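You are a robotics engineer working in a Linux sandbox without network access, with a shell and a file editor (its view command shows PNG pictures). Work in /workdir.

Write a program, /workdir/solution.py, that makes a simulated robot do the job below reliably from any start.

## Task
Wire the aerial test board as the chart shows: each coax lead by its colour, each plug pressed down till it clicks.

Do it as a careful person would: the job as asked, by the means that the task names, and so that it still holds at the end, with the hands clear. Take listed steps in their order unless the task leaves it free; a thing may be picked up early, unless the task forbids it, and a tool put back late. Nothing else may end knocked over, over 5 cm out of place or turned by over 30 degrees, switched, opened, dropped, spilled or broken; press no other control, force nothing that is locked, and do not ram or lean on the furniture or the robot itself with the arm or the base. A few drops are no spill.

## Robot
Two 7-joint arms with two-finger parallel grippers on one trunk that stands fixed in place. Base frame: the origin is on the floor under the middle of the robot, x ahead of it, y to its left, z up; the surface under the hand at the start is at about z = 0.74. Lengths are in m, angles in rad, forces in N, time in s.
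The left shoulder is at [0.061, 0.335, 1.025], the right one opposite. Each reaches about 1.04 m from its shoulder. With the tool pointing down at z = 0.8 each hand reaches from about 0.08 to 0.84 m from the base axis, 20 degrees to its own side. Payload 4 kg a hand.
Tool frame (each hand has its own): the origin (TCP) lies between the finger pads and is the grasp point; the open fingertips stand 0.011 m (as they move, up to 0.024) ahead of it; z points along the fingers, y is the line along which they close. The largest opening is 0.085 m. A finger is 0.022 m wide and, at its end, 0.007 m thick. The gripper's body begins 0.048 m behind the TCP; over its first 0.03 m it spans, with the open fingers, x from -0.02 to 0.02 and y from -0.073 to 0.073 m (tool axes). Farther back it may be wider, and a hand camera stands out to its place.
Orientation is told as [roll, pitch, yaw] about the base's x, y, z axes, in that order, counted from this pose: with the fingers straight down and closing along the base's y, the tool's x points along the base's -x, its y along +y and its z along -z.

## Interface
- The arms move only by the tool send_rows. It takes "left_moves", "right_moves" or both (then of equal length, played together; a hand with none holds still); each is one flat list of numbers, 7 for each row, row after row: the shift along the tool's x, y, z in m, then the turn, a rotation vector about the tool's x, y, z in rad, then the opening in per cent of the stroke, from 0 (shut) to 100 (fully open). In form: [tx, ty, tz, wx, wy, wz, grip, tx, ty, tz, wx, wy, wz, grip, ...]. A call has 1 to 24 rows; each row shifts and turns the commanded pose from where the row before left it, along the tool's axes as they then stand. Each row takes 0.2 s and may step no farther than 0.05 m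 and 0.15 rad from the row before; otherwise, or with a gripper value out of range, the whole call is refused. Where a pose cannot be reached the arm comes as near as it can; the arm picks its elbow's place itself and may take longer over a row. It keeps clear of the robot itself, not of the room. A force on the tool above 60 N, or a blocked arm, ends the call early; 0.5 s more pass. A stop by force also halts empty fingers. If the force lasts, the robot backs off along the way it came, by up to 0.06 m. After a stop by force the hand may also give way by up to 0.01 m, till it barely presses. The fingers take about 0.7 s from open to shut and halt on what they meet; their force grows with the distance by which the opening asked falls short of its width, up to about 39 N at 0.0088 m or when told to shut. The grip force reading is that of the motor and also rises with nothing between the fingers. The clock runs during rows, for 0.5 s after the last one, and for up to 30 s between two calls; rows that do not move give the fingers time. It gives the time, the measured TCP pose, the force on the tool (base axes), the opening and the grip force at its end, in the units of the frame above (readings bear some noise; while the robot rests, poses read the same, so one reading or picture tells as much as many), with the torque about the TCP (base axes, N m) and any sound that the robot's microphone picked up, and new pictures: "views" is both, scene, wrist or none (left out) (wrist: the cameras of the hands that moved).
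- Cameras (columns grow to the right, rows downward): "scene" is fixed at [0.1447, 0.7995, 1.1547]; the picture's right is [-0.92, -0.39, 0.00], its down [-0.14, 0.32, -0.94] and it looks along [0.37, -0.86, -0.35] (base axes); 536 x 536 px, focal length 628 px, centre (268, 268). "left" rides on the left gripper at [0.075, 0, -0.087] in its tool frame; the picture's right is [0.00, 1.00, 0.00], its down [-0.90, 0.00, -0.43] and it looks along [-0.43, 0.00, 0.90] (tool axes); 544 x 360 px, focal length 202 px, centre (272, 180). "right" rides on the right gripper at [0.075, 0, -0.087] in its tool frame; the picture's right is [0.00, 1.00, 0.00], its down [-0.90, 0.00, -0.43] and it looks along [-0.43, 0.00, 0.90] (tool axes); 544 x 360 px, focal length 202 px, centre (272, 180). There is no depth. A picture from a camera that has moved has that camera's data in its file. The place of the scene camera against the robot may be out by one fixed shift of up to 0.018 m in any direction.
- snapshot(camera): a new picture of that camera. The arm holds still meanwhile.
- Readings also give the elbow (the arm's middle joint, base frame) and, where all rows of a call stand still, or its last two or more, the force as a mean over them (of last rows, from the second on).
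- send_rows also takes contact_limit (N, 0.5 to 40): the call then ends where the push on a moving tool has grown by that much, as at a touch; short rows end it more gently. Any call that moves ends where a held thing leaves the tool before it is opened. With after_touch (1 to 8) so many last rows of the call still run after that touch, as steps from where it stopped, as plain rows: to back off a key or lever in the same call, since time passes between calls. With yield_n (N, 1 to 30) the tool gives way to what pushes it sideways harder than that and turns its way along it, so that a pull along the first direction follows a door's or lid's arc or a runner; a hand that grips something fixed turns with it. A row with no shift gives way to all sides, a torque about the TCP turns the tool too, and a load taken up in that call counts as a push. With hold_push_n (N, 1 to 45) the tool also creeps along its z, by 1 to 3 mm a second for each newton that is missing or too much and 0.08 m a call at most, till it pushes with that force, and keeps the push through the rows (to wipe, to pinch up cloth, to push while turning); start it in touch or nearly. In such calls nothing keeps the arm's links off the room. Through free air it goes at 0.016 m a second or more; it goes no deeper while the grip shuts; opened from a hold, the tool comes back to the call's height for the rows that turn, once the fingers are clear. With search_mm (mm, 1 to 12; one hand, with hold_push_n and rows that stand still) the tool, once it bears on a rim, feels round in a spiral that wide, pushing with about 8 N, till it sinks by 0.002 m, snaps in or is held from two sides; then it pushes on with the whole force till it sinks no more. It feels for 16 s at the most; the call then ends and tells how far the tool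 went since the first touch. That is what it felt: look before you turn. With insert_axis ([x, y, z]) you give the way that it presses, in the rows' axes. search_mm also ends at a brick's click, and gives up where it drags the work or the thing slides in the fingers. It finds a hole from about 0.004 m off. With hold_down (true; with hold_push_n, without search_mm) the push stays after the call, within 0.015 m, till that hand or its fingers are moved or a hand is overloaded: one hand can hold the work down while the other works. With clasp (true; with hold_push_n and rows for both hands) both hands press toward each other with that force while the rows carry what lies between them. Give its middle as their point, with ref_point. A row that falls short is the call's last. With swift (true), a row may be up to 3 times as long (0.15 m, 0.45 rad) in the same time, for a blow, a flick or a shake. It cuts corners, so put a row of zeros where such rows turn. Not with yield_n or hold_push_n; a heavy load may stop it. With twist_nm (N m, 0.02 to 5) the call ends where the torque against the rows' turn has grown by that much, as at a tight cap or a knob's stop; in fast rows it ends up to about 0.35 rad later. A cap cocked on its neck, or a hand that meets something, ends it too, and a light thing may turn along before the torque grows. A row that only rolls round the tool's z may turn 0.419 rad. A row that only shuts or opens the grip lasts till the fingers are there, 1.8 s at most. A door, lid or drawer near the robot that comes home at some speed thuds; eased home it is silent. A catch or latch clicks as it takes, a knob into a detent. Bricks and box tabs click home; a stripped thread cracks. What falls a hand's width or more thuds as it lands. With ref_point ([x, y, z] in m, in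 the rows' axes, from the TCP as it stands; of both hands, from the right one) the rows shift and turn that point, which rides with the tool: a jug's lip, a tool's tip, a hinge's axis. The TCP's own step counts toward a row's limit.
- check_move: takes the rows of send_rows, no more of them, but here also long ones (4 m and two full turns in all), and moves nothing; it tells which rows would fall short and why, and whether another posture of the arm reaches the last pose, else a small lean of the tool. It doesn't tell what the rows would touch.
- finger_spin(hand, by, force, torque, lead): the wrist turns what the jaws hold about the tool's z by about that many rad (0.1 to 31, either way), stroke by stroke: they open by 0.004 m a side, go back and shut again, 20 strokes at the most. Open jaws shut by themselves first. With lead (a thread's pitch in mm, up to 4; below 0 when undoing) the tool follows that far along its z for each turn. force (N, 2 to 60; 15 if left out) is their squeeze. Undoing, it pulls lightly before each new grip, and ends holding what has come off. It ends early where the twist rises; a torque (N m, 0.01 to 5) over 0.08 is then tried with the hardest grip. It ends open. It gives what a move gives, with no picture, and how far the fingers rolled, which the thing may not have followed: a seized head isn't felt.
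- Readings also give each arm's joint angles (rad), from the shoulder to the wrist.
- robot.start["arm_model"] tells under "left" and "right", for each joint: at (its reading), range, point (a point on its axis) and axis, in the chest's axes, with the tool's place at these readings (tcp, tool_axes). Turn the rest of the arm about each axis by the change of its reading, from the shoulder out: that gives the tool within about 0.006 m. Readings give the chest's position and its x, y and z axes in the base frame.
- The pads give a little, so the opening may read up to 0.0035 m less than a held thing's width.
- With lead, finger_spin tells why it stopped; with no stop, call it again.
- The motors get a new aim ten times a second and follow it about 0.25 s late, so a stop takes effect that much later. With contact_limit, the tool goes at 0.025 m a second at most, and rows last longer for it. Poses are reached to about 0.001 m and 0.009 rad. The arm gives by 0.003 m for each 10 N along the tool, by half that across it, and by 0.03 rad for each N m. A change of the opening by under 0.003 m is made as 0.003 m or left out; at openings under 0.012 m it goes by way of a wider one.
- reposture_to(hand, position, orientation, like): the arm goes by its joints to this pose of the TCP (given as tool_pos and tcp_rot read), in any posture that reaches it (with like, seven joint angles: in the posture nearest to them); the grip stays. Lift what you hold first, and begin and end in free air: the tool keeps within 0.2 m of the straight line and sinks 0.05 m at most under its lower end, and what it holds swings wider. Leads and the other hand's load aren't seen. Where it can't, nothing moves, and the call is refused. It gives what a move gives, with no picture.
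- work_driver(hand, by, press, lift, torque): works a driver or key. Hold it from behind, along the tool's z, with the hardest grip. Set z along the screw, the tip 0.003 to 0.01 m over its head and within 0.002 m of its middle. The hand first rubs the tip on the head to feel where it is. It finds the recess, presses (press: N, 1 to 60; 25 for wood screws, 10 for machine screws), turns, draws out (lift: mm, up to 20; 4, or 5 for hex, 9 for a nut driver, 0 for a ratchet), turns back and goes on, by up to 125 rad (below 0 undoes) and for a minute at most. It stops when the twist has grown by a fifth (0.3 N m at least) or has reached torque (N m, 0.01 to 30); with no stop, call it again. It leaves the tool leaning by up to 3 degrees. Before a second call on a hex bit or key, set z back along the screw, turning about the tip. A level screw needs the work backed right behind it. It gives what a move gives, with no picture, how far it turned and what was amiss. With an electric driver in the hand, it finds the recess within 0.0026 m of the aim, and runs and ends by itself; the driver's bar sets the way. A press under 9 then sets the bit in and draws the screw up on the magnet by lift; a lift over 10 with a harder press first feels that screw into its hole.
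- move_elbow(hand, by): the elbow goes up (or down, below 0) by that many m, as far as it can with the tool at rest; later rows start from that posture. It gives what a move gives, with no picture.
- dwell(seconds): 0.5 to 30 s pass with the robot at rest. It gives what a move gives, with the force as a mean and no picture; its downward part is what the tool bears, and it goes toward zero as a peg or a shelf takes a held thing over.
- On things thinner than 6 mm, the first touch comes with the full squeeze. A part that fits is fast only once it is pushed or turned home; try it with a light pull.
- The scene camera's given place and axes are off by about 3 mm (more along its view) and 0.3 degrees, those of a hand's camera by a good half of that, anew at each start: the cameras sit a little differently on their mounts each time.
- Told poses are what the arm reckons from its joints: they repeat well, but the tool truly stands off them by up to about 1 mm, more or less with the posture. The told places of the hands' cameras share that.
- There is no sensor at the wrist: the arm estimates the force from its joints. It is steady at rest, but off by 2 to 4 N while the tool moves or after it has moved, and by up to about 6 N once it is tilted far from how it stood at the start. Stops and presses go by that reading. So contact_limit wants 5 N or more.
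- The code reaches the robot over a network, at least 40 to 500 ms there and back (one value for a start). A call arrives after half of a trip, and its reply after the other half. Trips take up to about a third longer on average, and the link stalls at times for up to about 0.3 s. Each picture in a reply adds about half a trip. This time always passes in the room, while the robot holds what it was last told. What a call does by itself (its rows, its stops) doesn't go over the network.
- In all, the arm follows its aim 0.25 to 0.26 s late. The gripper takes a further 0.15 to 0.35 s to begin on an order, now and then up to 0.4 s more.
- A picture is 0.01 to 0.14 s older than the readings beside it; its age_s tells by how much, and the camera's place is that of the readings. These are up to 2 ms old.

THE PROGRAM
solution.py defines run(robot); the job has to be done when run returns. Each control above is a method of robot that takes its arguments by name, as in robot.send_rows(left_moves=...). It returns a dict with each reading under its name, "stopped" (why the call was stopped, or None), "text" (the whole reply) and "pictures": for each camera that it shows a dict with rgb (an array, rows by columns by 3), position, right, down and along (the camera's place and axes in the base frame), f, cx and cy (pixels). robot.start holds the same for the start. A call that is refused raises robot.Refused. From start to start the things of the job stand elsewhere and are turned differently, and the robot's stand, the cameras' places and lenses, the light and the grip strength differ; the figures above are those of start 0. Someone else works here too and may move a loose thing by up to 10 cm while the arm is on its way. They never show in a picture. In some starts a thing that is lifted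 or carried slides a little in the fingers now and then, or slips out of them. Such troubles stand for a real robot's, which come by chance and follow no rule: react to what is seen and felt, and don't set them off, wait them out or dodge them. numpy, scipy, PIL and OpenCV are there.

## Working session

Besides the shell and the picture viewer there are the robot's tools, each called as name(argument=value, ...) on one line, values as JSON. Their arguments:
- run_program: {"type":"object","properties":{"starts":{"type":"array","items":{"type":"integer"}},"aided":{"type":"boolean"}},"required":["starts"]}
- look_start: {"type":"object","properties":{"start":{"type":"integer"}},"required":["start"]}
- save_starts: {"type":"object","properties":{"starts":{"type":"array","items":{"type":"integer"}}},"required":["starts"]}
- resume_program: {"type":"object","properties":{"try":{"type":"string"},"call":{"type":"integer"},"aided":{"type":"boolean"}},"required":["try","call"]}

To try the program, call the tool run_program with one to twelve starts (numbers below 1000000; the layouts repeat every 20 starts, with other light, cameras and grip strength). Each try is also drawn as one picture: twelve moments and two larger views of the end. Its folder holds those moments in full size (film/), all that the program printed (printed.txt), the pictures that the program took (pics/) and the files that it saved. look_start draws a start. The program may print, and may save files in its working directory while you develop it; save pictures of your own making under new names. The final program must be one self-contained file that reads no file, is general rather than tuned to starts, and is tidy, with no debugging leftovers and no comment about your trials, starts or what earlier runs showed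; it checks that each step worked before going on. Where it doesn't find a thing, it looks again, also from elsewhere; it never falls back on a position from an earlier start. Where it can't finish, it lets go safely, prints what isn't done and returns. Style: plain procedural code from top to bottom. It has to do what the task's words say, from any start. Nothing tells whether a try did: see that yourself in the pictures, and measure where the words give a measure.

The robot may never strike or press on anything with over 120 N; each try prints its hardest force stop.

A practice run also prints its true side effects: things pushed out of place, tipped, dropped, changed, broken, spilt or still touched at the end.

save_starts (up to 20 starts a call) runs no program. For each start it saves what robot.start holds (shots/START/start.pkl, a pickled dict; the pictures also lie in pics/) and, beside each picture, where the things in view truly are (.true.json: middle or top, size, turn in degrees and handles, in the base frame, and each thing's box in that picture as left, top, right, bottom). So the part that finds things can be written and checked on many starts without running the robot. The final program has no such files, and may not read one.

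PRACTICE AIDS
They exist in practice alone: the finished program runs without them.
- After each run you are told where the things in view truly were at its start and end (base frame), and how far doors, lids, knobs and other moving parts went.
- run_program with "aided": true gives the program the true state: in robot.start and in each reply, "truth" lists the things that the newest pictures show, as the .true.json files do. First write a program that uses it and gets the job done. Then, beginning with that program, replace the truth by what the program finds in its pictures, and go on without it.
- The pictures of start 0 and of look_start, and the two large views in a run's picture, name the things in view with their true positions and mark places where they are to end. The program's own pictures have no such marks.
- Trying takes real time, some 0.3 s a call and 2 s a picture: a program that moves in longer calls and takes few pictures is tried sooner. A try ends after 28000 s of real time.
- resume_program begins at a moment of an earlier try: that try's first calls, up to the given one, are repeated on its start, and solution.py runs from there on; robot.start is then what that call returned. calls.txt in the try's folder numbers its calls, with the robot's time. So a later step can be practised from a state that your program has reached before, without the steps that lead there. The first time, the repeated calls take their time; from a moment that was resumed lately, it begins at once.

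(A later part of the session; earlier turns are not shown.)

```bash
cd /workdir && sed -n 1,420p src/d_job.py
```

```text
# ---------------------------------------------------------------- finding the board, the chart and the plugs

def side_of(point):
    """The hand on whose side a point lies."""
    return "left" if point[1] > 0 else "right"


def measure_board(job, views):
    """Measure the roughly known board, and the cameras' mounts, on its sockets.  Returns whether they fit.

    The (hand, view) pairs taken on the way are added to the views."""
    for hand in HANDS:
        for turn in (0, 1, -1, 0.5, -0.5):
            yaw = job.board[2] + 0.85 * turn
            views.append((hand, look(job, hand, to_base(job.board, (0.05, 0, 0.26)) - 0.03 * heading(yaw), 0, yaw)))
            if (hand, turn) == ("left", 0):
                job.board = match_board([views[-1][1]])[0]
            if turn not in (0, 1):
                job.board, mounts, counts = fit_board(job.board, views)
                if counts[hand] >= 18:
                    break
        if counts[hand] < 8:
            return False
    job.mounts = mounts
    return True


def find_board(job):
    """Find the board in the first pictures, or else from other places.  Returns the views taken."""
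    views = [(hand, develop(job.robot.start["pictures"][hand], job.casts[hand])) for hand in HANDS]
    for eye in (None, (0.3, 0.05, 1.2), (0.35, -0.15, 1.15), (0.35, 0.25, 1.15)):
        if eye:
            views = [(side_of(eye), look(job, side_of(eye), np.array(eye)))]
        board, score = match_board([view for _, view in views])
        if score > 0.55:
            job.board, job.chart = board, np.r_[to_base(board, (0.2, 0, 0))[:2], board[2]]
            if measure_board(job, views):
                return [remounted(view, job.mounts[hand]) for hand, view in views]
    raise RuntimeError("the board was not found")


def read_chart(job):
    """Find where the chart stands and which sockets each lead joins."""
    middle = to_base(job.board, (0.25, 0, 0))
    eyes = (0.02, 0, 0.29), (0, -0.08, 0.33), (0, 0.08, 0.33), (0.05, 0, 0.26), (-0.06, 0, 0.3)
    for hand, eye in product(("right", "left"), eyes):
        view = look(job, hand, to_base(job.board, eye), -0.88, job.board[2])
        chart, score = match_chart([view], (*middle[:2], job.board[2]), (0.12, 0.25, 0.4))
        wiring = read_wiring(view, chart) if score > 0.5 else None
        if wiring:
            job.chart = chart
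            job.wiring = wiring
            return
    raise RuntimeError("the chart could not be read")


def plug_spots(job, views, colour):
    """Places on the table where the views show something as thick as a plug in this colour, the plainest first."""
    points = np.vstack([table_clutter(job, view, colour)[::3] for view in views])
    points, spots = points[(points[:, 2] > 0.011) & (points[:, 2] < 0.022), :2], []
    while len(points) > 4 and len(spots) < 2:
        near = cdist(points[::1 + len(points) // 200], points) < 0.06
        near = near[near.sum(1).argmax()]
        spots.append(np.r_[points[near].mean(0), TABLE])
        points = points[~near]
    return spots


def survey(job, colour, tries, chance):
    """Look for a lead's loose plugs, first where they are thought to be, then all over the bench.

    Yields, place by place, the plugs and, for each colour, the clutter that lies on the table around them."""
    spots, visited = job.hints[colour] + [to_base(job.board, (u, v, 0)) for u, v in BENCH_SPOTS], []
    while spots and len(visited) < tries:
        spot = spots.pop(0)
        if any(np.linalg.norm(spot - other) < 0.04 for other in visited):
            continue
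        visited.append(spot)
        u, v = (value + 0.01 * (chance() - chance()) for value in from_base(job.board, spot)[:2])
        middle = to_base(job.board, (max(u - 0.035, -0.13), np.clip(v, RIGHT_WALL + 0.19, LEFT_EDGE - 0.1), 0.26))
        try:
            views = [look(job, side_of(middle), middle + aside * LEFT) for aside in (0.07, -0.07)]
        except RuntimeError:
            continue
        plugs = find_plugs(job, views, colour)
        found = [np.r_[plug.middle[:2], TABLE] for plug in plugs]
        near = [plug for plug, place in zip(plugs, found) if np.linalg.norm(place - spot) < 0.1]
        if near:
            job.hints[colour] = found + job.hints[colour]
        yield near, {other: table_clutter(job, views[1], other) for other in HUES}
        spots = found + plug_spots(job, views, colour)[:1] + spots


# ---------------------------------------------------------------- planning

def without(job, name):
    """The job as it stands with this socket empty."""
    return SimpleNamespace(**{**vars(job), "seated": job.seated - {name}})


def holding(lean, tip, dip, yaw):
    """The stance that puts a held plug's tip at a point, dipped by an angle and pointing against the yaw."""
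    axis = plug_axis(yaw + np.pi, dip)
    corner = tip - GRIP_BACK * axis + GRIP_DEPTH * plug_axis(yaw + np.pi, dip + np.pi / 2)
    return np.r_[corner - tool_axes(0, lean - dip, yaw) @ FINGER_CORNER, lean - dip, yaw]


def grasp_yaws(plug):
    """The yaws at which the fingers can close on a plug."""
    yaws = [bearing(-plug.axis)]
    if -plug.axis[2] > np.sin(STEEP):
        yaws += [yaw for yaw in YAWS if abs(plug.axis @ heading(yaw + np.pi / 2)) < 0.3]
    return yaws


def grasp_stance(plug, lean, yaw, away=0.0):
    """The stance that grips a plug, or the one so far back on the way to it."""
    dip = np.arctan2(-plug.axis[2], -plug.axis @ heading(yaw))
    tip = plug.middle + PLUG_MIDDLE * plug_axis(yaw + np.pi, dip) + away * plug_axis(yaw + np.pi, (dip - np.pi) / 2)
    return holding(lean, tip, dip, yaw)


def over_socket(job, name, lean, yaw, height):
    """The stance that holds a plug upright with its tip so high over a socket."""
    return holding(lean, socket_top(job, name) + height * UP, np.pi / 2, yaw)


def stance_cost(job, hand, stance, gap):
    """How tight a stance is for the hand and the arm; infinite where it cannot be taken."""
    body, fingers = carried(HAND_BALLS, *pose_of(stance)), carried(finger_balls(gap), *pose_of(stance))
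    room = clearance(job, hand, body)
    if room < 0.003 or clearance(job, hand, fingers) < 0.0003:
        return np.inf
    costs = free_postures(job, hand, stance)[1]
    pressed = max(0, -cord_clearance(job, np.vstack([body, fingers])))
    return 2 * ramp(room, 0.025, 0.003) + 200 * pressed + costs.min(initial=np.inf) + ramp(len(costs), 16, 0)


def finger_room(plug, yaw, colour, clutter):
    """How far the table is free of leads beside the place where a plug is gripped."""
    room, grip = 1.0, plug.middle - (GRIP_BACK - PLUG_MIDDLE) * plug.axis
    for other, points in clutter.items():
        along, beside, _ = np.abs((points - grip) @ turned(UP, yaw)).T
        room = beside[(along < 0.011) & (beside > (0.013 if other == colour else 0.008))].min(initial=room)
    return room if grip[2] < TABLE + 0.03 else 1.0


def drawn_back(stance, distance):
    """A stance shifted back along the fingers."""
    return shifted(stance, -distance * pose_of(stance)[1][:, 2])


def seat_costs(job, hand, lean, name):
    """What it costs to come to a socket with each of the yaws."""
    seats = [over_socket(job, name, lean, yaw, -PIN_LENGTH - 0.002) for yaw in YAWS]
    return np.array([stance_cost(job, hand, seat, 0.03) + stance_cost(job, hand, drawn_back(seat, 0.06), 0.03) / 2
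                     for seat in seats])


def cord_costs(bearings):
    """What it costs, by yaw and bearing, that the cord has to leave the socket past the hand."""
    return 3 * ramp(-np.cos(np.subtract.outer(YAWS, bearings)), 0, 1)


def round_anchor(anchor, start, end, sense, radius):
    """A way from one point to another round a socket, within a radius of it, and the angle that it sweeps."""
    first = bearing(start - anchor)
    sweep = sense * ((sense * (bearing(end - anchor) - first)) % (2 * np.pi))
    shares = np.linspace(0, 1, 3 + int(abs(sweep) / 0.8))[:-1]
    radii = np.interp(shares, (0, 1), [np.linalg.norm((point - anchor)[:2]) for point in (start, end)]).clip(0, radius)
    return np.array([anchor + reach * heading(first + share * sweep) for share, reach in zip(shares, radii)]), sweep


def other_clutter(clutter, colour):
    """The points of all the other leads."""
    return np.vstack([np.zeros((0, 3))] + [points for other, points in clutter.items() if other != colour])


def landing_place_cost(job, colour, foot, target, way, others):
    """How poor the table is, this way from a first socket's foot, as a place for the plug that goes to the target."""
    place = foot + np.outer(np.linspace(RESTS[1][0], LANDING_RADIUS, 12), heading(way))
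    u, v, _ = from_base(job.board, place).T
    edge = min((u - FRONT_EDGE).min(), (LEFT_EDGE - v).min())
    plate = np.maximum(BOXES["plate"][0] - u, np.abs(v) - BOXES["plate"][3]).min()
    room = clearance(job, "left", np.c_[place + 0.05 * UP, np.zeros(len(place))][3:])
    if edge < 0.025 or plate < -0.01 or room < 0.049:
        return np.inf
    tracks = [np.linspace(foot, place[0], 12)[3:]]
    tracks += [round_anchor(foot, place[0], target, sense, 1)[0] for sense in (1, -1)]
    out, *back = [crossing_cost(job, np.linspace(track[:-1], track[1:], 8).reshape(-1, 3)) for track in tracks]
    tried = sum(ramp(np.linalg.norm(place[-1] - landing), 0.15, 0.03) for landing in job.landed[colour])
    return (2 * ramp(edge, 0.08, 0.025) + 4 * ramp(plate, 0.05, -0.01) + ramp(distance_to(place, others), 0.04, 0)
            + out / 3 + min(back) + 3 * tried)


def resting_plugs(foot, way, side):
    """How a second plug may come to rest this way from a socket, with the cord bent to a side of the hand."""
    return [SimpleNamespace(middle=np.r_[(foot + radius * heading(way - 0.15 * side))[:2], resting_height(0.35)],
                            axis=plug_axis(way + twist * side, 0.35)) for radius, twist in RESTS]


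def fetch_cost(job, plug, seats, others):
    """What it costs at the least to fetch a plug to a socket, given the seat's costs for each hand and lean."""
    yaw = grasp_yaws(plug)[0]
    ways = [stance_cost(job, hand, grasp_stance(plug, lean, yaw), 0.03) + (seat + 0.5 * np.abs(wrap(YAWS - yaw))).min()
            + 5 * (hand != side_of(plug.middle)) for (hand, lean), seat in seats.items()]
    crowding = ramp(distance_to(plug.middle, others[others[:, 2] > 0.01]), 0.045, 0.015)
    return min(20, min(ways) + 4 * crowding + 2 * ramp(abs(yaw), 1.7, 2.6))


def landing_costs(job, colour, first, second, clutter):
    """What it costs to set the second plug down and to fetch it, by the side of the cord's bend and the bearing."""
    foot, target = np.r_[socket_top(job, first)[:2], TABLE], socket_top(job, second)
    others, later = other_clutter(clutter, colour), SimpleNamespace(**{**vars(job), "seated": job.seated | {first}})
    seats = {(hand, lean): seat_costs(later, hand, lean, second) + cord_costs(bearing(foot - target))
             for hand, lean in product(HANDS, LEANS)}
    costs = np.array([[landing_place_cost(job, colour, foot, target, way, others) for way in BEARINGS]] * 2)
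    for row, column in np.argwhere(np.isfinite(costs)):
        plugs = resting_plugs(foot, BEARINGS[column], (-1, 1)[row])
        costs[row, column] += np.mean([fetch_cost(later, plug, seats, others) for plug in plugs])
    return costs


def carry_corners(job, plan):
    """The way of a held plug from just over where it lay to just over its goal.

    A first plug goes up till the second hangs, and sets that down.  A second plug goes round the first."""
    lifted, goal = shifted(grasp_stance(plan.plug, plan.lean, plan.side), 0.04 * UP), plan.goal
    if plan.landing is not None:
        raised = np.r_[plan.plug.middle[:2], TABLE + HANG_HEIGHT + 0.07, plan.tilt, plan.side]
        hang = HANG_AHEAD * heading(goal[4]) + HANG_ASIDE * heading(goal[4] + plan.bend) - HANG_HEIGHT * UP
        hanging = np.r_[plan.landing - hang, plan.tilt, goal[4]]
        low = np.r_[plan.landing + 0.11 * heading(bearing(goal[:3] - plan.landing)) + 0.15 * UP, plan.tilt, goal[4]]
        return [lifted, raised, shifted(hanging, 0.07 * UP), shifted(hanging, -0.03 * UP), low,
                shifted(goal, 0.05 * UP)]
    before, radius = shifted(drawn_back(goal, 0.05), 0.025 * UP), 0.12 if plan.tilt else 0.09
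    points = round_anchor(socket_top(job, plan.anchor), plan.start, before[:3], plan.sense, radius)[0]
    yaws = np.linspace(plan.side, goal[4], len(points) + 1)
    around = [np.r_[point[:2], TABLE + 0.16, plan.tilt, yaw] for point, yaw in zip(points, yaws)]
    return [lifted, *around, before, shifted(goal, 0.03 * UP)]


def socket_goals(job, colour, clutter, chance):
    """The ways to end a carry on a socket's rim: each a hand, its lean and its stance, with a cost.

    For a first plug there is also a cost for each of the bearings at which the second may be set down."""
    goals = []
    for socket, other in (job.wiring[colour], job.wiring[colour][::-1]):
        if socket in job.seated:
            continue
        if other in job.seated:
            cords, landings = cord_costs(bearing(socket_top(job, other) - socket_top(job, socket))), [None] * len(YAWS)
        else:
            places = landing_costs(job, colour, socket, other, clutter) + [chance() for _ in BEARINGS]
            cords, landings = 0, cord_costs(BEARINGS)[:, None] + places
        for hand, lean in product(HANDS, LEANS):
            goals += [dict(cost=cost, hand=hand, lean=lean, goal=over_socket(job, socket, lean, yaw, 0), socket=socket,
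                           anchor=other, landing=None, landings=row)
                      for yaw, cost, row in zip(YAWS, seat_costs(job, hand, lean, socket) + cords, landings)]
    return [goal for goal in goals if np.isfinite(goal["cost"])]


def table_places(job, colour, clutter, chance):
    """Places on the table where a plug is easy to take if its cord runs ahead: each a cost and the plug's tip."""
    waiting = [spot for other in HUES if other != colour and unwired(job, other) for spot in job.hints[other][:1]]
    others = np.vstack([other_clutter(clutter, colour)] + waiting)
    side = np.sign(sum(SOCKETS[name][1] for name in job.wiring[colour]) + 0.1)
    for u, v in product((-0.09, -0.04, 0.01), (0.29, 0.37, 0.45, -0.29, -0.37)):
        tip = to_base(job.board, (u, v, PLUG_RADIUS))
        cost = stance_cost(job, side_of(tip), holding(LEANS[0], tip, 0, 0), 0.03) + (v * side < 0) + chance()
        if np.isfinite(cost):
            yield cost + 2 * ramp(distance_to(tip + np.outer((0.03, 0.12), AHEAD), others), 0.08, 0.02), tip


def table_goals(job, colour, clutter, chance):
    """The ways to end a carry on the table."""
    return [dict(cost=cost + abs(lean - SLIGHT_LEANS[1]), hand=hand, lean=lean, goal=holding(lean, tip, 0, 0),
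                 socket=None, anchor=None, landing=np.r_[(tip + 0.17 * AHEAD)[:2], TABLE], landings=None)
            for cost, tip in table_places(job, colour, clutter, chance)
            for hand, lean in product(HANDS, np.r_[LEANS, SLIGHT_LEANS])]


def cord_bend(job, colour, plug, plugs, yaw, clutter):
    """The way, counted from the hand's yaw, in which the hairpin bend of the cord will lead from the upright plug."""
    if plug.socket:
        return job.bends.get(colour, yaw + np.pi / 2) - yaw
    points = np.array([other.middle for other in plugs]) if len(plugs) > 1 else clutter[colour]
    along, beside, _ = ((points - plug.middle) @ turned(UP, yaw)).T
    near = (np.abs(beside) > 0.012) & (np.hypot(along - 0.04, beside) < 0.14)
    return np.copysign(np.pi / 2, np.sign(beside[near]).sum())


def grasp_options(job, colour, plugs, clutter, hand, lean):
    """The ways for a hand to take one of the plugs: each a plug, the hand's yaw and its opening, with a cost."""
    options = []
    for plug in plugs:
        for yaw in grasp_yaws(plug):
            room = finger_room(plug, yaw, colour, clutter)
            gap = np.clip(2 * (room - 0.009), 0.023, 0.032)
            at, over = (stance_cost(job, hand, grasp_stance(plug, lean, yaw, away), gap) for away in (0, HOVER))
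            cost = (at + over / 2 + 4 * ramp(room, 0.024, 0.014) + 4 * ramp(room, 0.014, 0.01) + 5 * (1 - plug.score)
                    + 2 * abs(plug.axis[2]) + 5 * abs(plug.axis @ heading(yaw + np.pi / 2)))
            if np.isfinite(cost):
                bend = cord_bend(job, colour, plug, plugs, yaw, clutter)
                options.append(dict(cost=cost, plug=plug, start=plug.middle, side=yaw, gap=gap, bend=bend))
    return options


def first_plan(job, plan):
    """Finish the plan for a first plug.  The second only stays where it is set down if the cord bends that way."""
    plan.goal = np.r_[plan.goal[:4], plan.side + wrap(plan.goal[4] - plan.side)]
    if plan.landings is not None:
        side = np.copysign(1, np.sin(plan.bend))
        against = np.abs(wrap(BEARINGS - plan.goal[4] - plan.bend + 0.45 * side))
        costs = plan.landings[int(side > 0)] + 10 * ramp(against, 0.15, 1.6)
        foot = np.r_[socket_top(job, plan.socket)[:2], TABLE]
        plan.landing = foot + LANDING_RADIUS * heading(BEARINGS[costs.argmin()])
        plan.cost += costs.min()


def second_plan(job, plan):
    """Finish the plan for a second plug.  The hand turns so that the cord never has to pass behind it."""
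    anchor, target = socket_top(job, plan.anchor), socket_top(job, plan.socket)
    before = drawn_back(plan.goal, 0.05)[:3]
    sweep = round_anchor(anchor, plan.start, before, plan.sense, 1)[1]
    sweep += wrap(bearing(target - anchor) - bearing(before - anchor))
    swivel = wrap(bearing(anchor - target) - plan.goal[4]) - wrap(bearing(anchor - plan.start) - plan.side)
    plan.goal = np.r_[plan.goal[:4], plan.side + sweep - swivel]
    stances = route(carry_corners(job, plan)[:-1])
    pressed = -cord_clearance(job, hand_balls(stances[::2]))
    plan.cost += 0.15 * abs(sweep + swivel) + crossing_cost(job, stances) + 60 * pressed.clip(0).mean()


def all_plans(job, colour, plugs, goals, clutter, chance):
    """Every pair of a grasp and a goal, the cheapest first."""
    ways = {(goal["hand"], goal["lean"]) for goal in goals}
    grasps = {way: grasp_options(job, colour, plugs, clutter, *way) for way in ways}
    plans = []
    for goal in goals:
        anchored = goal["anchor"] in job.seated
        for grasp, sense in product(grasps[goal["hand"], goal["lean"]], (1, -1) if anchored else (0,)):
            plan = SimpleNamespace(**{**grasp, **goal, "cost": grasp["cost"] + goal["cost"]}, sense=sense, tilt=0)
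            if anchored:
                second_plan(job, plan)
            else:
                first_plan(job, plan)
            plan.cost += 0.5 * abs(plan.goal[4] - plan.side) + chance()
            plans.append(plan)
    return sorted((plan for plan in plans if np.isfinite(plan.cost)), key=lambda plan: plan.cost)


def high_over(plan):
    """The stance from which the hand comes down on its plug, clear of the cords."""
    return shifted(grasp_stance(plan.plug, plan.lean, plan.side, HOVER), 0.08 * UP)


def plan_postures(job, plan):
    """The postures in which the arm carries a plan through in one sweep, or None."""
    corners = carry_corners(job, plan)
    if clearance(job, plan.hand, hand_balls(route(corners))).min() < 0.015:
        return None
    approach = [high_over(plan)] + [grasp_stance(plan.plug, plan.lean, plan.side, away) for away in (HOVER, 0)]
    return route_postures(job, plan.hand, route(approach + corners + [shifted(plan.goal, -0.01 * UP)], 0.04), False)


def choose_plan(job, colour, plugs, goals, clutter, chance):
    """The cheapest plan that an arm can carry through, with the hand upright on the way or else tilted; or None."""
    for plan, tilt in product(all_plans(job, colour, plugs, goals, clutter, chance)[:100], (0, -0.4)):
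        plan.tilt = tilt
        postures = plan_postures(job, plan)
        if postures is not None:
            plan.posture = postures[0]
            return plan
    return None


def cord_grips(job, colour, clutter, chance):
    """The ways to grip a loose cord, best where it lies free and far from its plugs.

    Each is a cost, a hand, its stance and the bearing of the plugs from there."""
    lead, others = clutter[colour], other_clutter(clutter, colour)
    for point in lead[lead[:, 2] < 0.008][::15]:
        near = lead[cdist([point[:2]], lead[:, :2])[0] < 0.018, :2]
        if len(near) > 20:
            _, spreads, ways = np.linalg.svd(near - near.mean(0), full_matrices=False)
            to_plugs = (np.average(lead, 0, lead[:, 2] ** 2) - point)[:2]
            cost = (5 * spreads[1] / spreads[0] + 3 * ramp(distance_to(point, others), 0.04, 0.015)
                    - 30 * np.linalg.norm(to_plugs) + chance())
            for hand, way in product(HANDS, (ways[0], -ways[0])):
                grip = np.r_[point[:2], TABLE + FINGER_CORNER[2] + 0.0007, 0, bearing(way)]
                yield cost + stance_cost(job, hand, grip, CORD_GAP), hand, grip, bearing(to_plugs)


def cord_plan(job, colour, clutter, chance):
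    """A hand, its first posture and the corners of its way, to lay out a lead by its cord."""
    grips = [grip for grip in cord_grips(job, colour, clutter, chance) if np.isfinite(grip[0])]
    places = sorted(table_places(job, colour, clutter, chance), key=lambda place: place[0])
    for (_, tip), (_, hand, grip, to_plugs) in product(places[:4], sorted(grips, key=lambda grip: grip[0])[:30]):
        corners = [grip, shifted(grip, LAYING[0][1] * UP)]
        corners += [np.r_[tip + (ahead, 0, over), 0, grip[4] + wrap(np.pi - to_plugs)] for ahead, over in LAYING]
        postures = route_postures(job, hand, route([shifted(grip, 0.15 * UP)] + corners, 0.04), False)
        if postures is not None and clearance(job, hand, hand_balls(route(corners))).min() > 0.01:
            return hand, postures[0], corners
    raise RuntimeError("no hand can take the lead")


# ---------------------------------------------------------------- handling

def holds_plug(job, hand):
    return abs(job.reply[hand + "_finger_gap"] - 2 * PLUG_RADIUS) < 0.0015


def check_grip(job, hand):
    if not holds_plug(job, hand):
        raise RuntimeError("the plug slipped out of the fingers")


def aimed_stance(job, hand):
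    return np.r_[job.aims[hand][0], tool_angles(job.aims[hand][1])[1:]]
```

```bash
cd /workdir && sed -n 420,900p src/d_job.py
```

```text
def let_go(job, hand, gap):
    """Open a little, draw back along the fingers and upward, then open wide."""
    set_fingers(job, hand, gap, 5)
    back = drawn_back(aimed_stance(job, hand), 0.045)
    move(job, hand, back, gap, step=0.015)
    move(job, hand, shifted(drawn_back(back, 0.04), 0.06 * UP), gap)
    set_fingers(job, hand, STROKE)


def sight_plug(job, colour, plan):
    """Measure the chosen plug again from close by, from both sides of it."""
    hover, views = grasp_stance(plan.plug, plan.lean, plan.side, HOVER), []
    for aside in (0.04, -0.04):
        stance = shifted(hover, aside * heading(plan.side + np.pi / 2))
        if clearance(job, plan.hand, hand_balls([stance], STROKE)).min() < 0.008:
            stance = hover
        move(job, plan.hand, stance, STROKE)
        views.append(snapshot(job, plan.hand))
    axis = plan.plug.axis
    plug = fit_plug(views, [bench_mask(job, view, colour) for view in views], plan.plug.middle,
                    [(bearing(axis), -np.arcsin(axis[2]))])
    if not plug or plug.score < 0.6 or np.linalg.norm(plug.middle - plan.start) > 0.012 or plug.axis @ axis < 0.9:
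        raise RuntimeError("the plug no longer lies where it was seen")
    plan.plug = plug
    if -plug.axis[2] < np.sin(STEEP):
        plan.side += wrap(grasp_yaws(plug)[0] - plan.side)


def make_room(job, plan, grasp):
    """Push aside what lies against a plug: open the fingers where they have met it, then astride the plug's cord."""
    behind = shifted(grasp, 0.029 * heading(plan.side))
    if clearance(job, plan.hand, hand_balls([grasp, behind], 0.06)).min() > 0:
        lean_down(job, plan.hand, np.zeros((6, 3)), 0.06, hold_push_n=5)
        move(job, plan.hand, shifted(grasp, 0.03 * UP), 0.06)
        move(job, plan.hand, shifted(behind, 0.02 * UP), 0.014, still=4)
        move(job, plan.hand, behind, 0.014, contact_limit=8)
        lean_down(job, plan.hand, np.zeros((6, 3)), 0.06, hold_push_n=5)
        move(job, plan.hand, shifted(behind, 0.03 * UP), 0.06)


def pick_up(job, plan):
    """From over the plug, grip it and lift it a little: off the table, or out of its socket."""
    hand, grasp, source = plan.hand, grasp_stance(plan.plug, plan.lean, plan.side), plan.plug.socket
    move(job, hand, grasp_stance(plan.plug, plan.lean, plan.side, HOVER - 0.01), plan.gap, still=2)
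    move(job, hand, grasp_stance(plan.plug, plan.lean, plan.side, 0.02), plan.gap)
    if not move(job, hand, grasp, plan.gap, contact_limit=10):
        if source is None:
            make_room(job, plan, grasp)
        raise RuntimeError("something was in the fingers' way")
    set_fingers(job, hand, 0, 6)
    if not holds_plug(job, hand):
        raise RuntimeError("the plug was not gripped cleanly")
    pops = job.pops
    move(job, hand, shifted(grasp, 0.04 * UP), 0, step=0.008)
    if source and (job.pops > pops or holds_plug(job, hand)):
        job.seated.discard(source)
        job.home.discard(source)
    check_grip(job, hand)


def slide_in_hand(job, colour, plan):
    """How far the held plug has slid toward its tip, as far as the hand's camera can tell."""
    check_grip(job, plan.hand)
    view, (position, axes) = snapshot(job, plan.hand), measured_pose(job, plan.hand)
    upright = holding(plan.lean, np.zeros(3), np.pi / 2, 0)
    into_hand = axes @ pose_of(upright)[1].T
    shift, score = plug_shift(view, colour, position + into_hand @ (PLUG_MIDDLE * UP - upright[:3]), into_hand @ -UP)
    if score < 0.2:
        return 0
    if not -0.013 < shift < 0.012:
        raise RuntimeError("the plug does not sit rightly in the fingers")
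    return shift


def push_down(job, hand, depth, force):
    """Go straight down, slowly, till the push has grown by this force.  Returns the hand's height."""
    move(job, hand, shifted(aimed_stance(job, hand), -depth * UP), 0, step=0.0015, contact_limit=force)
    job.aims[hand] = measured_pose(job, hand)
    return job.aims[hand][0][2]


def lean_down(job, hand, shifts, gap, **options):
    """Make these shifts while the hand bears straight down.  Returns the hand's height."""
    axes = job.aims[hand][1]
    rows = [np.r_[shift @ axes, 0, 0, 0] for shift in shifts]
    send(job, hand, rows, gap, None, insert_axis=(-UP @ axes).tolist(), **options)
    return job.aims[hand][0][2]


def place_hand(job, hand, stance):
    """Go to a stance close by, wherever the last push has left the hand."""
    if not swing(job, hand, pose_of(stance), joints(job, hand)):
        move(job, hand, stance, job.reply[hand + "_finger_gap"] * (not holds_plug(job, hand)))


def at_neck(job, name, lean, yaw):
    """The stance with the fingers' lowest edge at the neck of a plug that stands unclicked in a socket."""
    pitch = lean - np.pi / 2
    edge = tool_axes(0, pitch, yaw) @ (FINGER_CORNER * [-1, 1, 1])
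    return np.r_[socket_top(job, name) + NECK_HEIGHT * UP - edge, pitch, yaw]


def height_in_socket(job, hand, colour, name):
    """How far over its seat the hand's camera sees a plug in a socket, or None."""
    shift, score = plug_shift(snapshot(job, hand), colour, seated_middle(job, name) + CATCH * UP, -UP)
    return CATCH - shift if score > 0.45 else None


def push_by_neck(job, hand, name, neck, ahead):
    """Bear on the shoulder of a plug that leans so far ahead in its socket, and sway it till it clicks."""
    clicks = job.clicks
    place_hand(job, hand, shifted(neck, ahead * heading(neck[4])))
    if set_fingers(job, hand, 0, 6) < 0.012:
        height = lean_down(job, hand, np.zeros((5, 3)), 0, hold_push_n=23)
        for sway in np.copysign(1, ahead) * np.array(SWAYS):
            for _ in range(8):
                way = neck[:3] + turned(UP, neck[4]) @ np.r_[sway, 0] - job.aims[hand][0]
                way[2] = 0
                if (job.clicks > clicks or height < neck[2] - 0.013 or np.linalg.norm(way) < 0.001
                        or job.reply[hand + "_ft_force"] @ unit(way) < -9):
                    break
                height = lean_down(job, hand, np.outer([0.001, 0.001, 0], unit(way)), 0, hold_push_n=23)
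        lean_down(job, hand, np.zeros((2, 3)), 0.012, hold_push_n=6)
    if job.clicks > clicks:
        job.home.add(name)


def push_by_barrel(job, hand, stance):
    """Push a held plug that has entered its socket.  The arm gives way forward under load, so the hand aims back."""
    clicks = job.clicks
    for ahead in PUSH_OFFSETS:
        height = job.aims[hand][0][2]
        if job.clicks == clicks and height > stance[2] - 0.014:
            place_hand(job, hand, np.r_[(stance[:3] + ahead * heading(stance[4]))[:2], height, stance[3:]])
            push_down(job, hand, height - stance[2] + 0.028, 25)


def press_home(job, colour, plan):
    """Put the held plug into its socket, by feel if need be, and push till it clicks."""
    hand, clicks = plan.hand, job.clicks
    for width in (3, 5, 8):
        place_hand(job, hand, shifted(plan.goal, 0.018 * UP))
        if np.linalg.norm((measured_pose(job, hand)[0] - plan.goal[:3])[:2]) > 0.004:
            raise RuntimeError(f"the {hand} arm does not reach the socket")
        rim = shifted(plan.goal, slide_in_hand(job, colour, plan) * UP)
        move(job, hand, shifted(rim, 0.005 * UP), 0, step=0.005, contact_limit=8)
        if push_down(job, hand, 0.018, 8) > rim[2] - 0.0035 and holds_plug(job, hand):
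            lean_down(job, hand, np.zeros((5, 3)), 0, hold_push_n=9, search_mm=width)
        check_grip(job, hand)
        found = job.aims[hand][0] - rim[:3]
        if found[2] < -0.002 and np.linalg.norm(found[:2]) < 0.008 and job.clicks == clicks:
            push_by_barrel(job, hand, shifted(rim, found * [0.4, 0.4, 0]))
            if job.clicks == clicks and found[2] < -0.0035 and np.linalg.norm(found[:2]) < 0.0035:
                seen = height_in_socket(job, hand, colour, plan.socket)
                if seen is not None and seen < CATCH + 0.003:
                    break
        if job.clicks > clicks:
            break
        move(job, hand, shifted(aimed_stance(job, hand), 0.02 * UP), 0, step=0.008)
    else:
        raise RuntimeError("the plug did not go into its socket")
    job.seated.add(plan.socket)
    if job.clicks > clicks:
        job.home.add(plan.socket)
    else:
        ahead = np.clip((job.aims[hand][0] - plan.goal[:3]) @ heading(plan.goal[4]) + 0.0015, -0.004, 0.005)
        set_fingers(job, hand, 0.023, 5)
        push_by_neck(job, hand, plan.socket, at_neck(job, plan.socket, plan.lean, plan.goal[4]), ahead)


def press_again(job, colour, name, chance):
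    """Look closely at a plug that stands in its socket unclicked, and push it down."""
    costs = [(cost + chance(), hand, lean, yaw) for hand, lean in product(HANDS, LEANS)
             for yaw, cost in zip(YAWS, seat_costs(without(job, name), hand, lean, name))]
    for cost, hand, lean, yaw in sorted(costs)[:20]:
        neck = at_neck(job, name, lean, yaw)
        postures = route_postures(job, hand, route([drawn_back(neck, HOVER), neck]), False)
        if np.isfinite(cost) and postures is not None:
            break
    else:
        raise RuntimeError(f"no hand reaches the plug in {name}")
    rest(job, other_hand(hand))
    travel(job, hand, drawn_back(neck, HOVER), postures[0])
    try:
        move(job, hand, drawn_back(neck, HOVER - 0.01), 0.032, still=2)
        move(job, hand, neck, 0.032, contact_limit=8)
        seen = height_in_socket(job, hand, colour, name)
        if seen is None or seen > 2.5 * CATCH:
            job.seated.remove(name)
        else:
            push_by_neck(job, hand, name, neck, 0.001)
    finally:
        let_go(job, hand, 0.032)
    if name not in job.home:
        raise RuntimeError(f"the plug in {name} did not click")


def put_down(job, plan):
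    """Lay a held plug on the table again: a first plug on the landing place, a second where it lay."""
    here, corners = aimed_stance(job, plan.hand), carry_corners(job, plan)
    nearest = np.argmin([np.linalg.norm(corner[:3] - here[:3]) for corner in corners])
    here[4] = corners[nearest][4] + wrap(here[4] - corners[nearest][4])
    way = corners[nearest::-1]
    if plan.landing is not None:
        over = holding(plan.lean, plan.landing + (0.04 + PLUG_RADIUS) * UP, 0, corners[-1][4])
        way = [corners[nearest], corners[-2], over]
    follow(job, plan.hand, [here] + way)
    move(job, plan.hand, shifted(way[-1], -0.038 * UP), 0, contact_limit=8)


def carry_out(job, colour, plan):
    """Go to the planned plug, grip it, bring it to its goal and leave it there."""
    rest(job, other_hand(plan.hand))
    travel(job, plan.hand, high_over(plan), plan.posture)
    if plan.plug.socket is None:
        job.hints[colour] = [np.r_[plan.plug.middle[:2], TABLE]]
        sight_plug(job, colour, plan)
    try:
        pick_up(job, plan)
        job.bends.pop(colour, None)
        follow(job, plan.hand, carry_corners(job, plan))
        if plan.landing is not None:
            if plan.plug.socket is None:
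                job.bends[colour] = plan.goal[4] + plan.bend
            job.landed[colour].append(plan.landing)
            job.hints[colour] = [np.r_[(0.6 * plan.landing + 0.4 * plan.goal[:3])[:2], TABLE]]
        if plan.socket:
            press_home(job, colour, plan)
        else:
            move(job, plan.hand, shifted(plan.goal, 0.002 * UP), 0, contact_limit=8)
    except RuntimeError:
        if holds_plug(job, plan.hand):
            put_down(job, plan)
        job.hints[colour] = [np.r_[job.aims[plan.hand][0][:2], TABLE]] + job.hints[colour]
        raise
    finally:
        let_go(job, plan.hand, plan.gap)


def seat_again(job, colour, name, clutter, chance):
    """Draw the plug out of a socket and seat it afresh; a loose second plug is set down anew on the way.

    That needs the way in which the cord bends.  Where it is not known, the lead is laid out on the table instead."""
    middle = seated_middle(job, name) + (0 if name in job.home else CATCH) * UP
    plug, emptied = SimpleNamespace(middle=middle, axis=-UP, score=1.0, socket=name), without(job, name)
    known = colour in job.bends or job.seated.issuperset(job.wiring[colour])
    for goals in (socket_goals, table_goals) if known else (table_goals, socket_goals):
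        plan = choose_plan(emptied, colour, [plug], goals(emptied, colour, clutter, chance), clutter, chance)
        if plan:
            return carry_out(job, colour, plan)
    raise RuntimeError(f"no hand can take the plug in {name}")


def lay_out(job, colour, clutter, chance):
    """Lift a loose lead by its cord, so that it hangs free of any tangle, and lay it down at a clear place."""
    hand, posture, corners = cord_plan(job, colour, clutter, chance)
    rest(job, other_hand(hand))
    travel(job, hand, shifted(corners[0], 0.15 * UP), posture)
    try:
        move(job, hand, shifted(corners[0], 0.04 * UP), CORD_GAP, still=2)
        move(job, hand, corners[0], CORD_GAP, contact_limit=8)
        if not 0.001 < set_fingers(job, hand, 0, 6) < 0.01:
            raise RuntimeError("the cord was not gripped")
        for leg in zip(corners, corners[1:]):
            follow(job, hand, leg)
        job.hints[colour] = [np.r_[(corners[-1][:3] - 0.13 * AHEAD)[:2], TABLE]]
    finally:
        let_go(job, hand, CORD_GAP)


# ---------------------------------------------------------------- the job

def advance_lead(job, colour, stuck, chance):
    """Seat one more plug of a lead.  If there is no way to, or if the job is stuck on it, lay the lead anew."""
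    anchors = [name for name in job.wiring[colour] if name in job.seated]
    unclicked = [name for name in anchors if name not in job.home]
    if unclicked and stuck:
        return seat_again(job, colour, unclicked[0], {}, chance)
    if unclicked:
        return press_again(job, colour, unclicked[0], chance)
    clutters = [{colour: np.zeros((0, 3))}]
    endings = (socket_goals,) if anchors else (socket_goals, table_goals)
    for plugs, clutter in survey(job, colour, 4 if anchors else 10, chance):
        clutters.append(clutter)
        for goals in endings if plugs and not stuck else ():
            plan = choose_plan(job, colour, plugs, goals(job, colour, clutter, chance), clutter, chance)
            if plan:
                return carry_out(job, colour, plan)
        if plugs and (anchors or stuck):
            break
    clutter = max(clutters, key=lambda clutter: len(clutter[colour]))
    if anchors:
        return seat_again(job, colour, anchors[0], clutter, chance)
    if len(clutter[colour]) == 0:
        raise RuntimeError("it was not found")
    return lay_out(job, colour, clutter, chance)


def board_views(job):
    """Views of the sockets from the left, from the right and from above, as (side, view) with 0 for above."""
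    views = []
    for side in (1, -1, 0):
        for u, pitch in ((-0.13, -0.55), (-0.11, -0.4), (-0.09, -0.2)) if side else ((-0.03, 0),):
            eye = to_base(job.board, (u, 0.16 * side, 0.19 if side else 0.36))
            try:
                views.append((side, look(job, HANDS[side < 0], eye, pitch, job.board[2] - 0.5 * side)))
                break
            except RuntimeError:
                continue
    return views


def apparent_heights(job):
    """How far over their seats the plugs are seen.  Those whose sockets show empty are left out."""
    views, heights = board_views(job), {}
    for colour, ends in job.wiring.items():
        for name in job.seated.intersection(ends):
            fits = [(side, *plug_shift(view, colour, seated_middle(job, name), -UP)) for side, view in views]
            empty = any(socket_pixel(view, socket_top(job, name)) is not None for _, view in views)
            if not empty or any(score > 0.45 for _, _, score in fits):
                heights[name] = np.mean([-shift for side, shift, score in fits if side and score > 0.6] or CATCH / 2)
    return heights


def take_stock(job):
    """Each click is a plug gone home and each pop one come out.  After a pop, look which plug it was."""
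    if len(job.home) > job.clicks - job.pops:
        heights = apparent_heights(job)
        job.seated, job.home = set(heights), job.home.intersection(heights)
        while len(job.home) > max(0, job.clicks - job.pops):
            job.doubted.append(max(job.home, key=lambda name: heights[name] - CATCH * job.doubted.count(name)))
            job.home.remove(job.doubted[-1])
    if len(job.seated) == job.clicks - job.pops:
        job.home = set(job.seated)


def unwired(job, colour):
    """The sockets of a lead in which no plug has clicked home."""
    return [name for name in job.wiring[colour] if name not in job.home]


def wire_lead(job, colour, dice):
    """Seat both plugs of a lead.  Chance adds to the costs of later attempts, so that these take other ways."""
    failures = 0
    for attempt in range(9):
        take_stock(job)
        if not unwired(job, colour):
            return
        try:
            advance_lead(job, colour, failures % 3 == 2, lambda: 0.7 * max(0, attempt - 1) * dice.random())
            failures = 0
        except (RuntimeError, ValueError) as trouble:
            print(f"{colour} lead: {trouble}")
            failures += 1


def lead_order(job):
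    """From right to left, first the leads to the back row, then those that arch over them along the front row."""
    places = {colour: np.array([SOCKETS[name] for name in ends]) for colour, ends in job.wiring.items()}
    return sorted(places, key=lambda colour: (-places[colour][:, 0].max(), places[colour][:, 1].min()))


def clear_hands(job):
    """Bring both hands up and away from the board."""
    for hand in HANDS:
        try:
            rest(job, hand)
        except RuntimeError as trouble:
            print(trouble)


def wire_board(job):
    """Wire the leads in their order.  One that comes out again is the next; one that fails waits for the others."""
    dice, failed = np.random.default_rng(0), dict.fromkeys(job.wiring, 0)
    for _ in range(20):
        if len(job.home) == len(SOCKETS):
            clear_hands(job)
        take_stock(job)
        left = [colour for colour in lead_order(job) if unwired(job, colour)]
        if not left:
            return
        colour = min(left, key=failed.get)
        wire_lead(job, colour, dice)
        failed[colour] += bool(unwired(job, colour))


def new_job(robot):
    """What is known before the first look."""
    job = SimpleNamespace(
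        robot=robot, reply=robot.start, arms={hand: arm_model(robot.start, hand) for hand in HANDS},
        mounts={hand: np.zeros(6) for hand in HANDS},  # each camera's mounting error
        casts={hand: colour_cast(robot.start["pictures"][hand]) for hand in HANDS},
        board=np.array(WORK_MIDDLE), chart=np.add(WORK_MIDDLE, (0.2, 0, 0)),  # to keep clear of, till they are found
        wiring={},  # for each colour, its two sockets
        hints={},  # for each colour, where its loose plugs are thought to be
        bends={},  # for each colour, the way in which the cord bends from its first plug
        landed={colour: [] for colour in HUES},  # where its second plug has been set down so far
        seated=set(), home=set(),  # the sockets in which a plug stands, and those in which it has clicked
        doubted=[],  # the sockets that have been blamed for a pop
        clicks=0, pops=0)
    job.aims = {hand: measured_pose(job, hand) for hand in HANDS}
    job.idle = {hand: arm_balls(job.arms[hand], joints(job, hand)[None])[0] for hand in HANDS}
    return job


def run(robot):
    job = new_job(robot)
    try:
        views = find_board(job)
        read_chart(job)
        job.hints = {colour: plug_spots(job, views, colour) for colour in HUES}
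        wire_board(job)
    except (RuntimeError, ValueError) as trouble:
        print(f"stopped: {trouble}")
    clear_hands(job)
    missing = [f"{colour} to {name}" for colour in job.wiring for name in unwired(job, colour)]
    if missing or not job.wiring:
        print("not done:", ", ".join(missing) or "no lead is wired")
    else:
        print("done: all leads are wired as the chart shows, and every plug has clicked")
```

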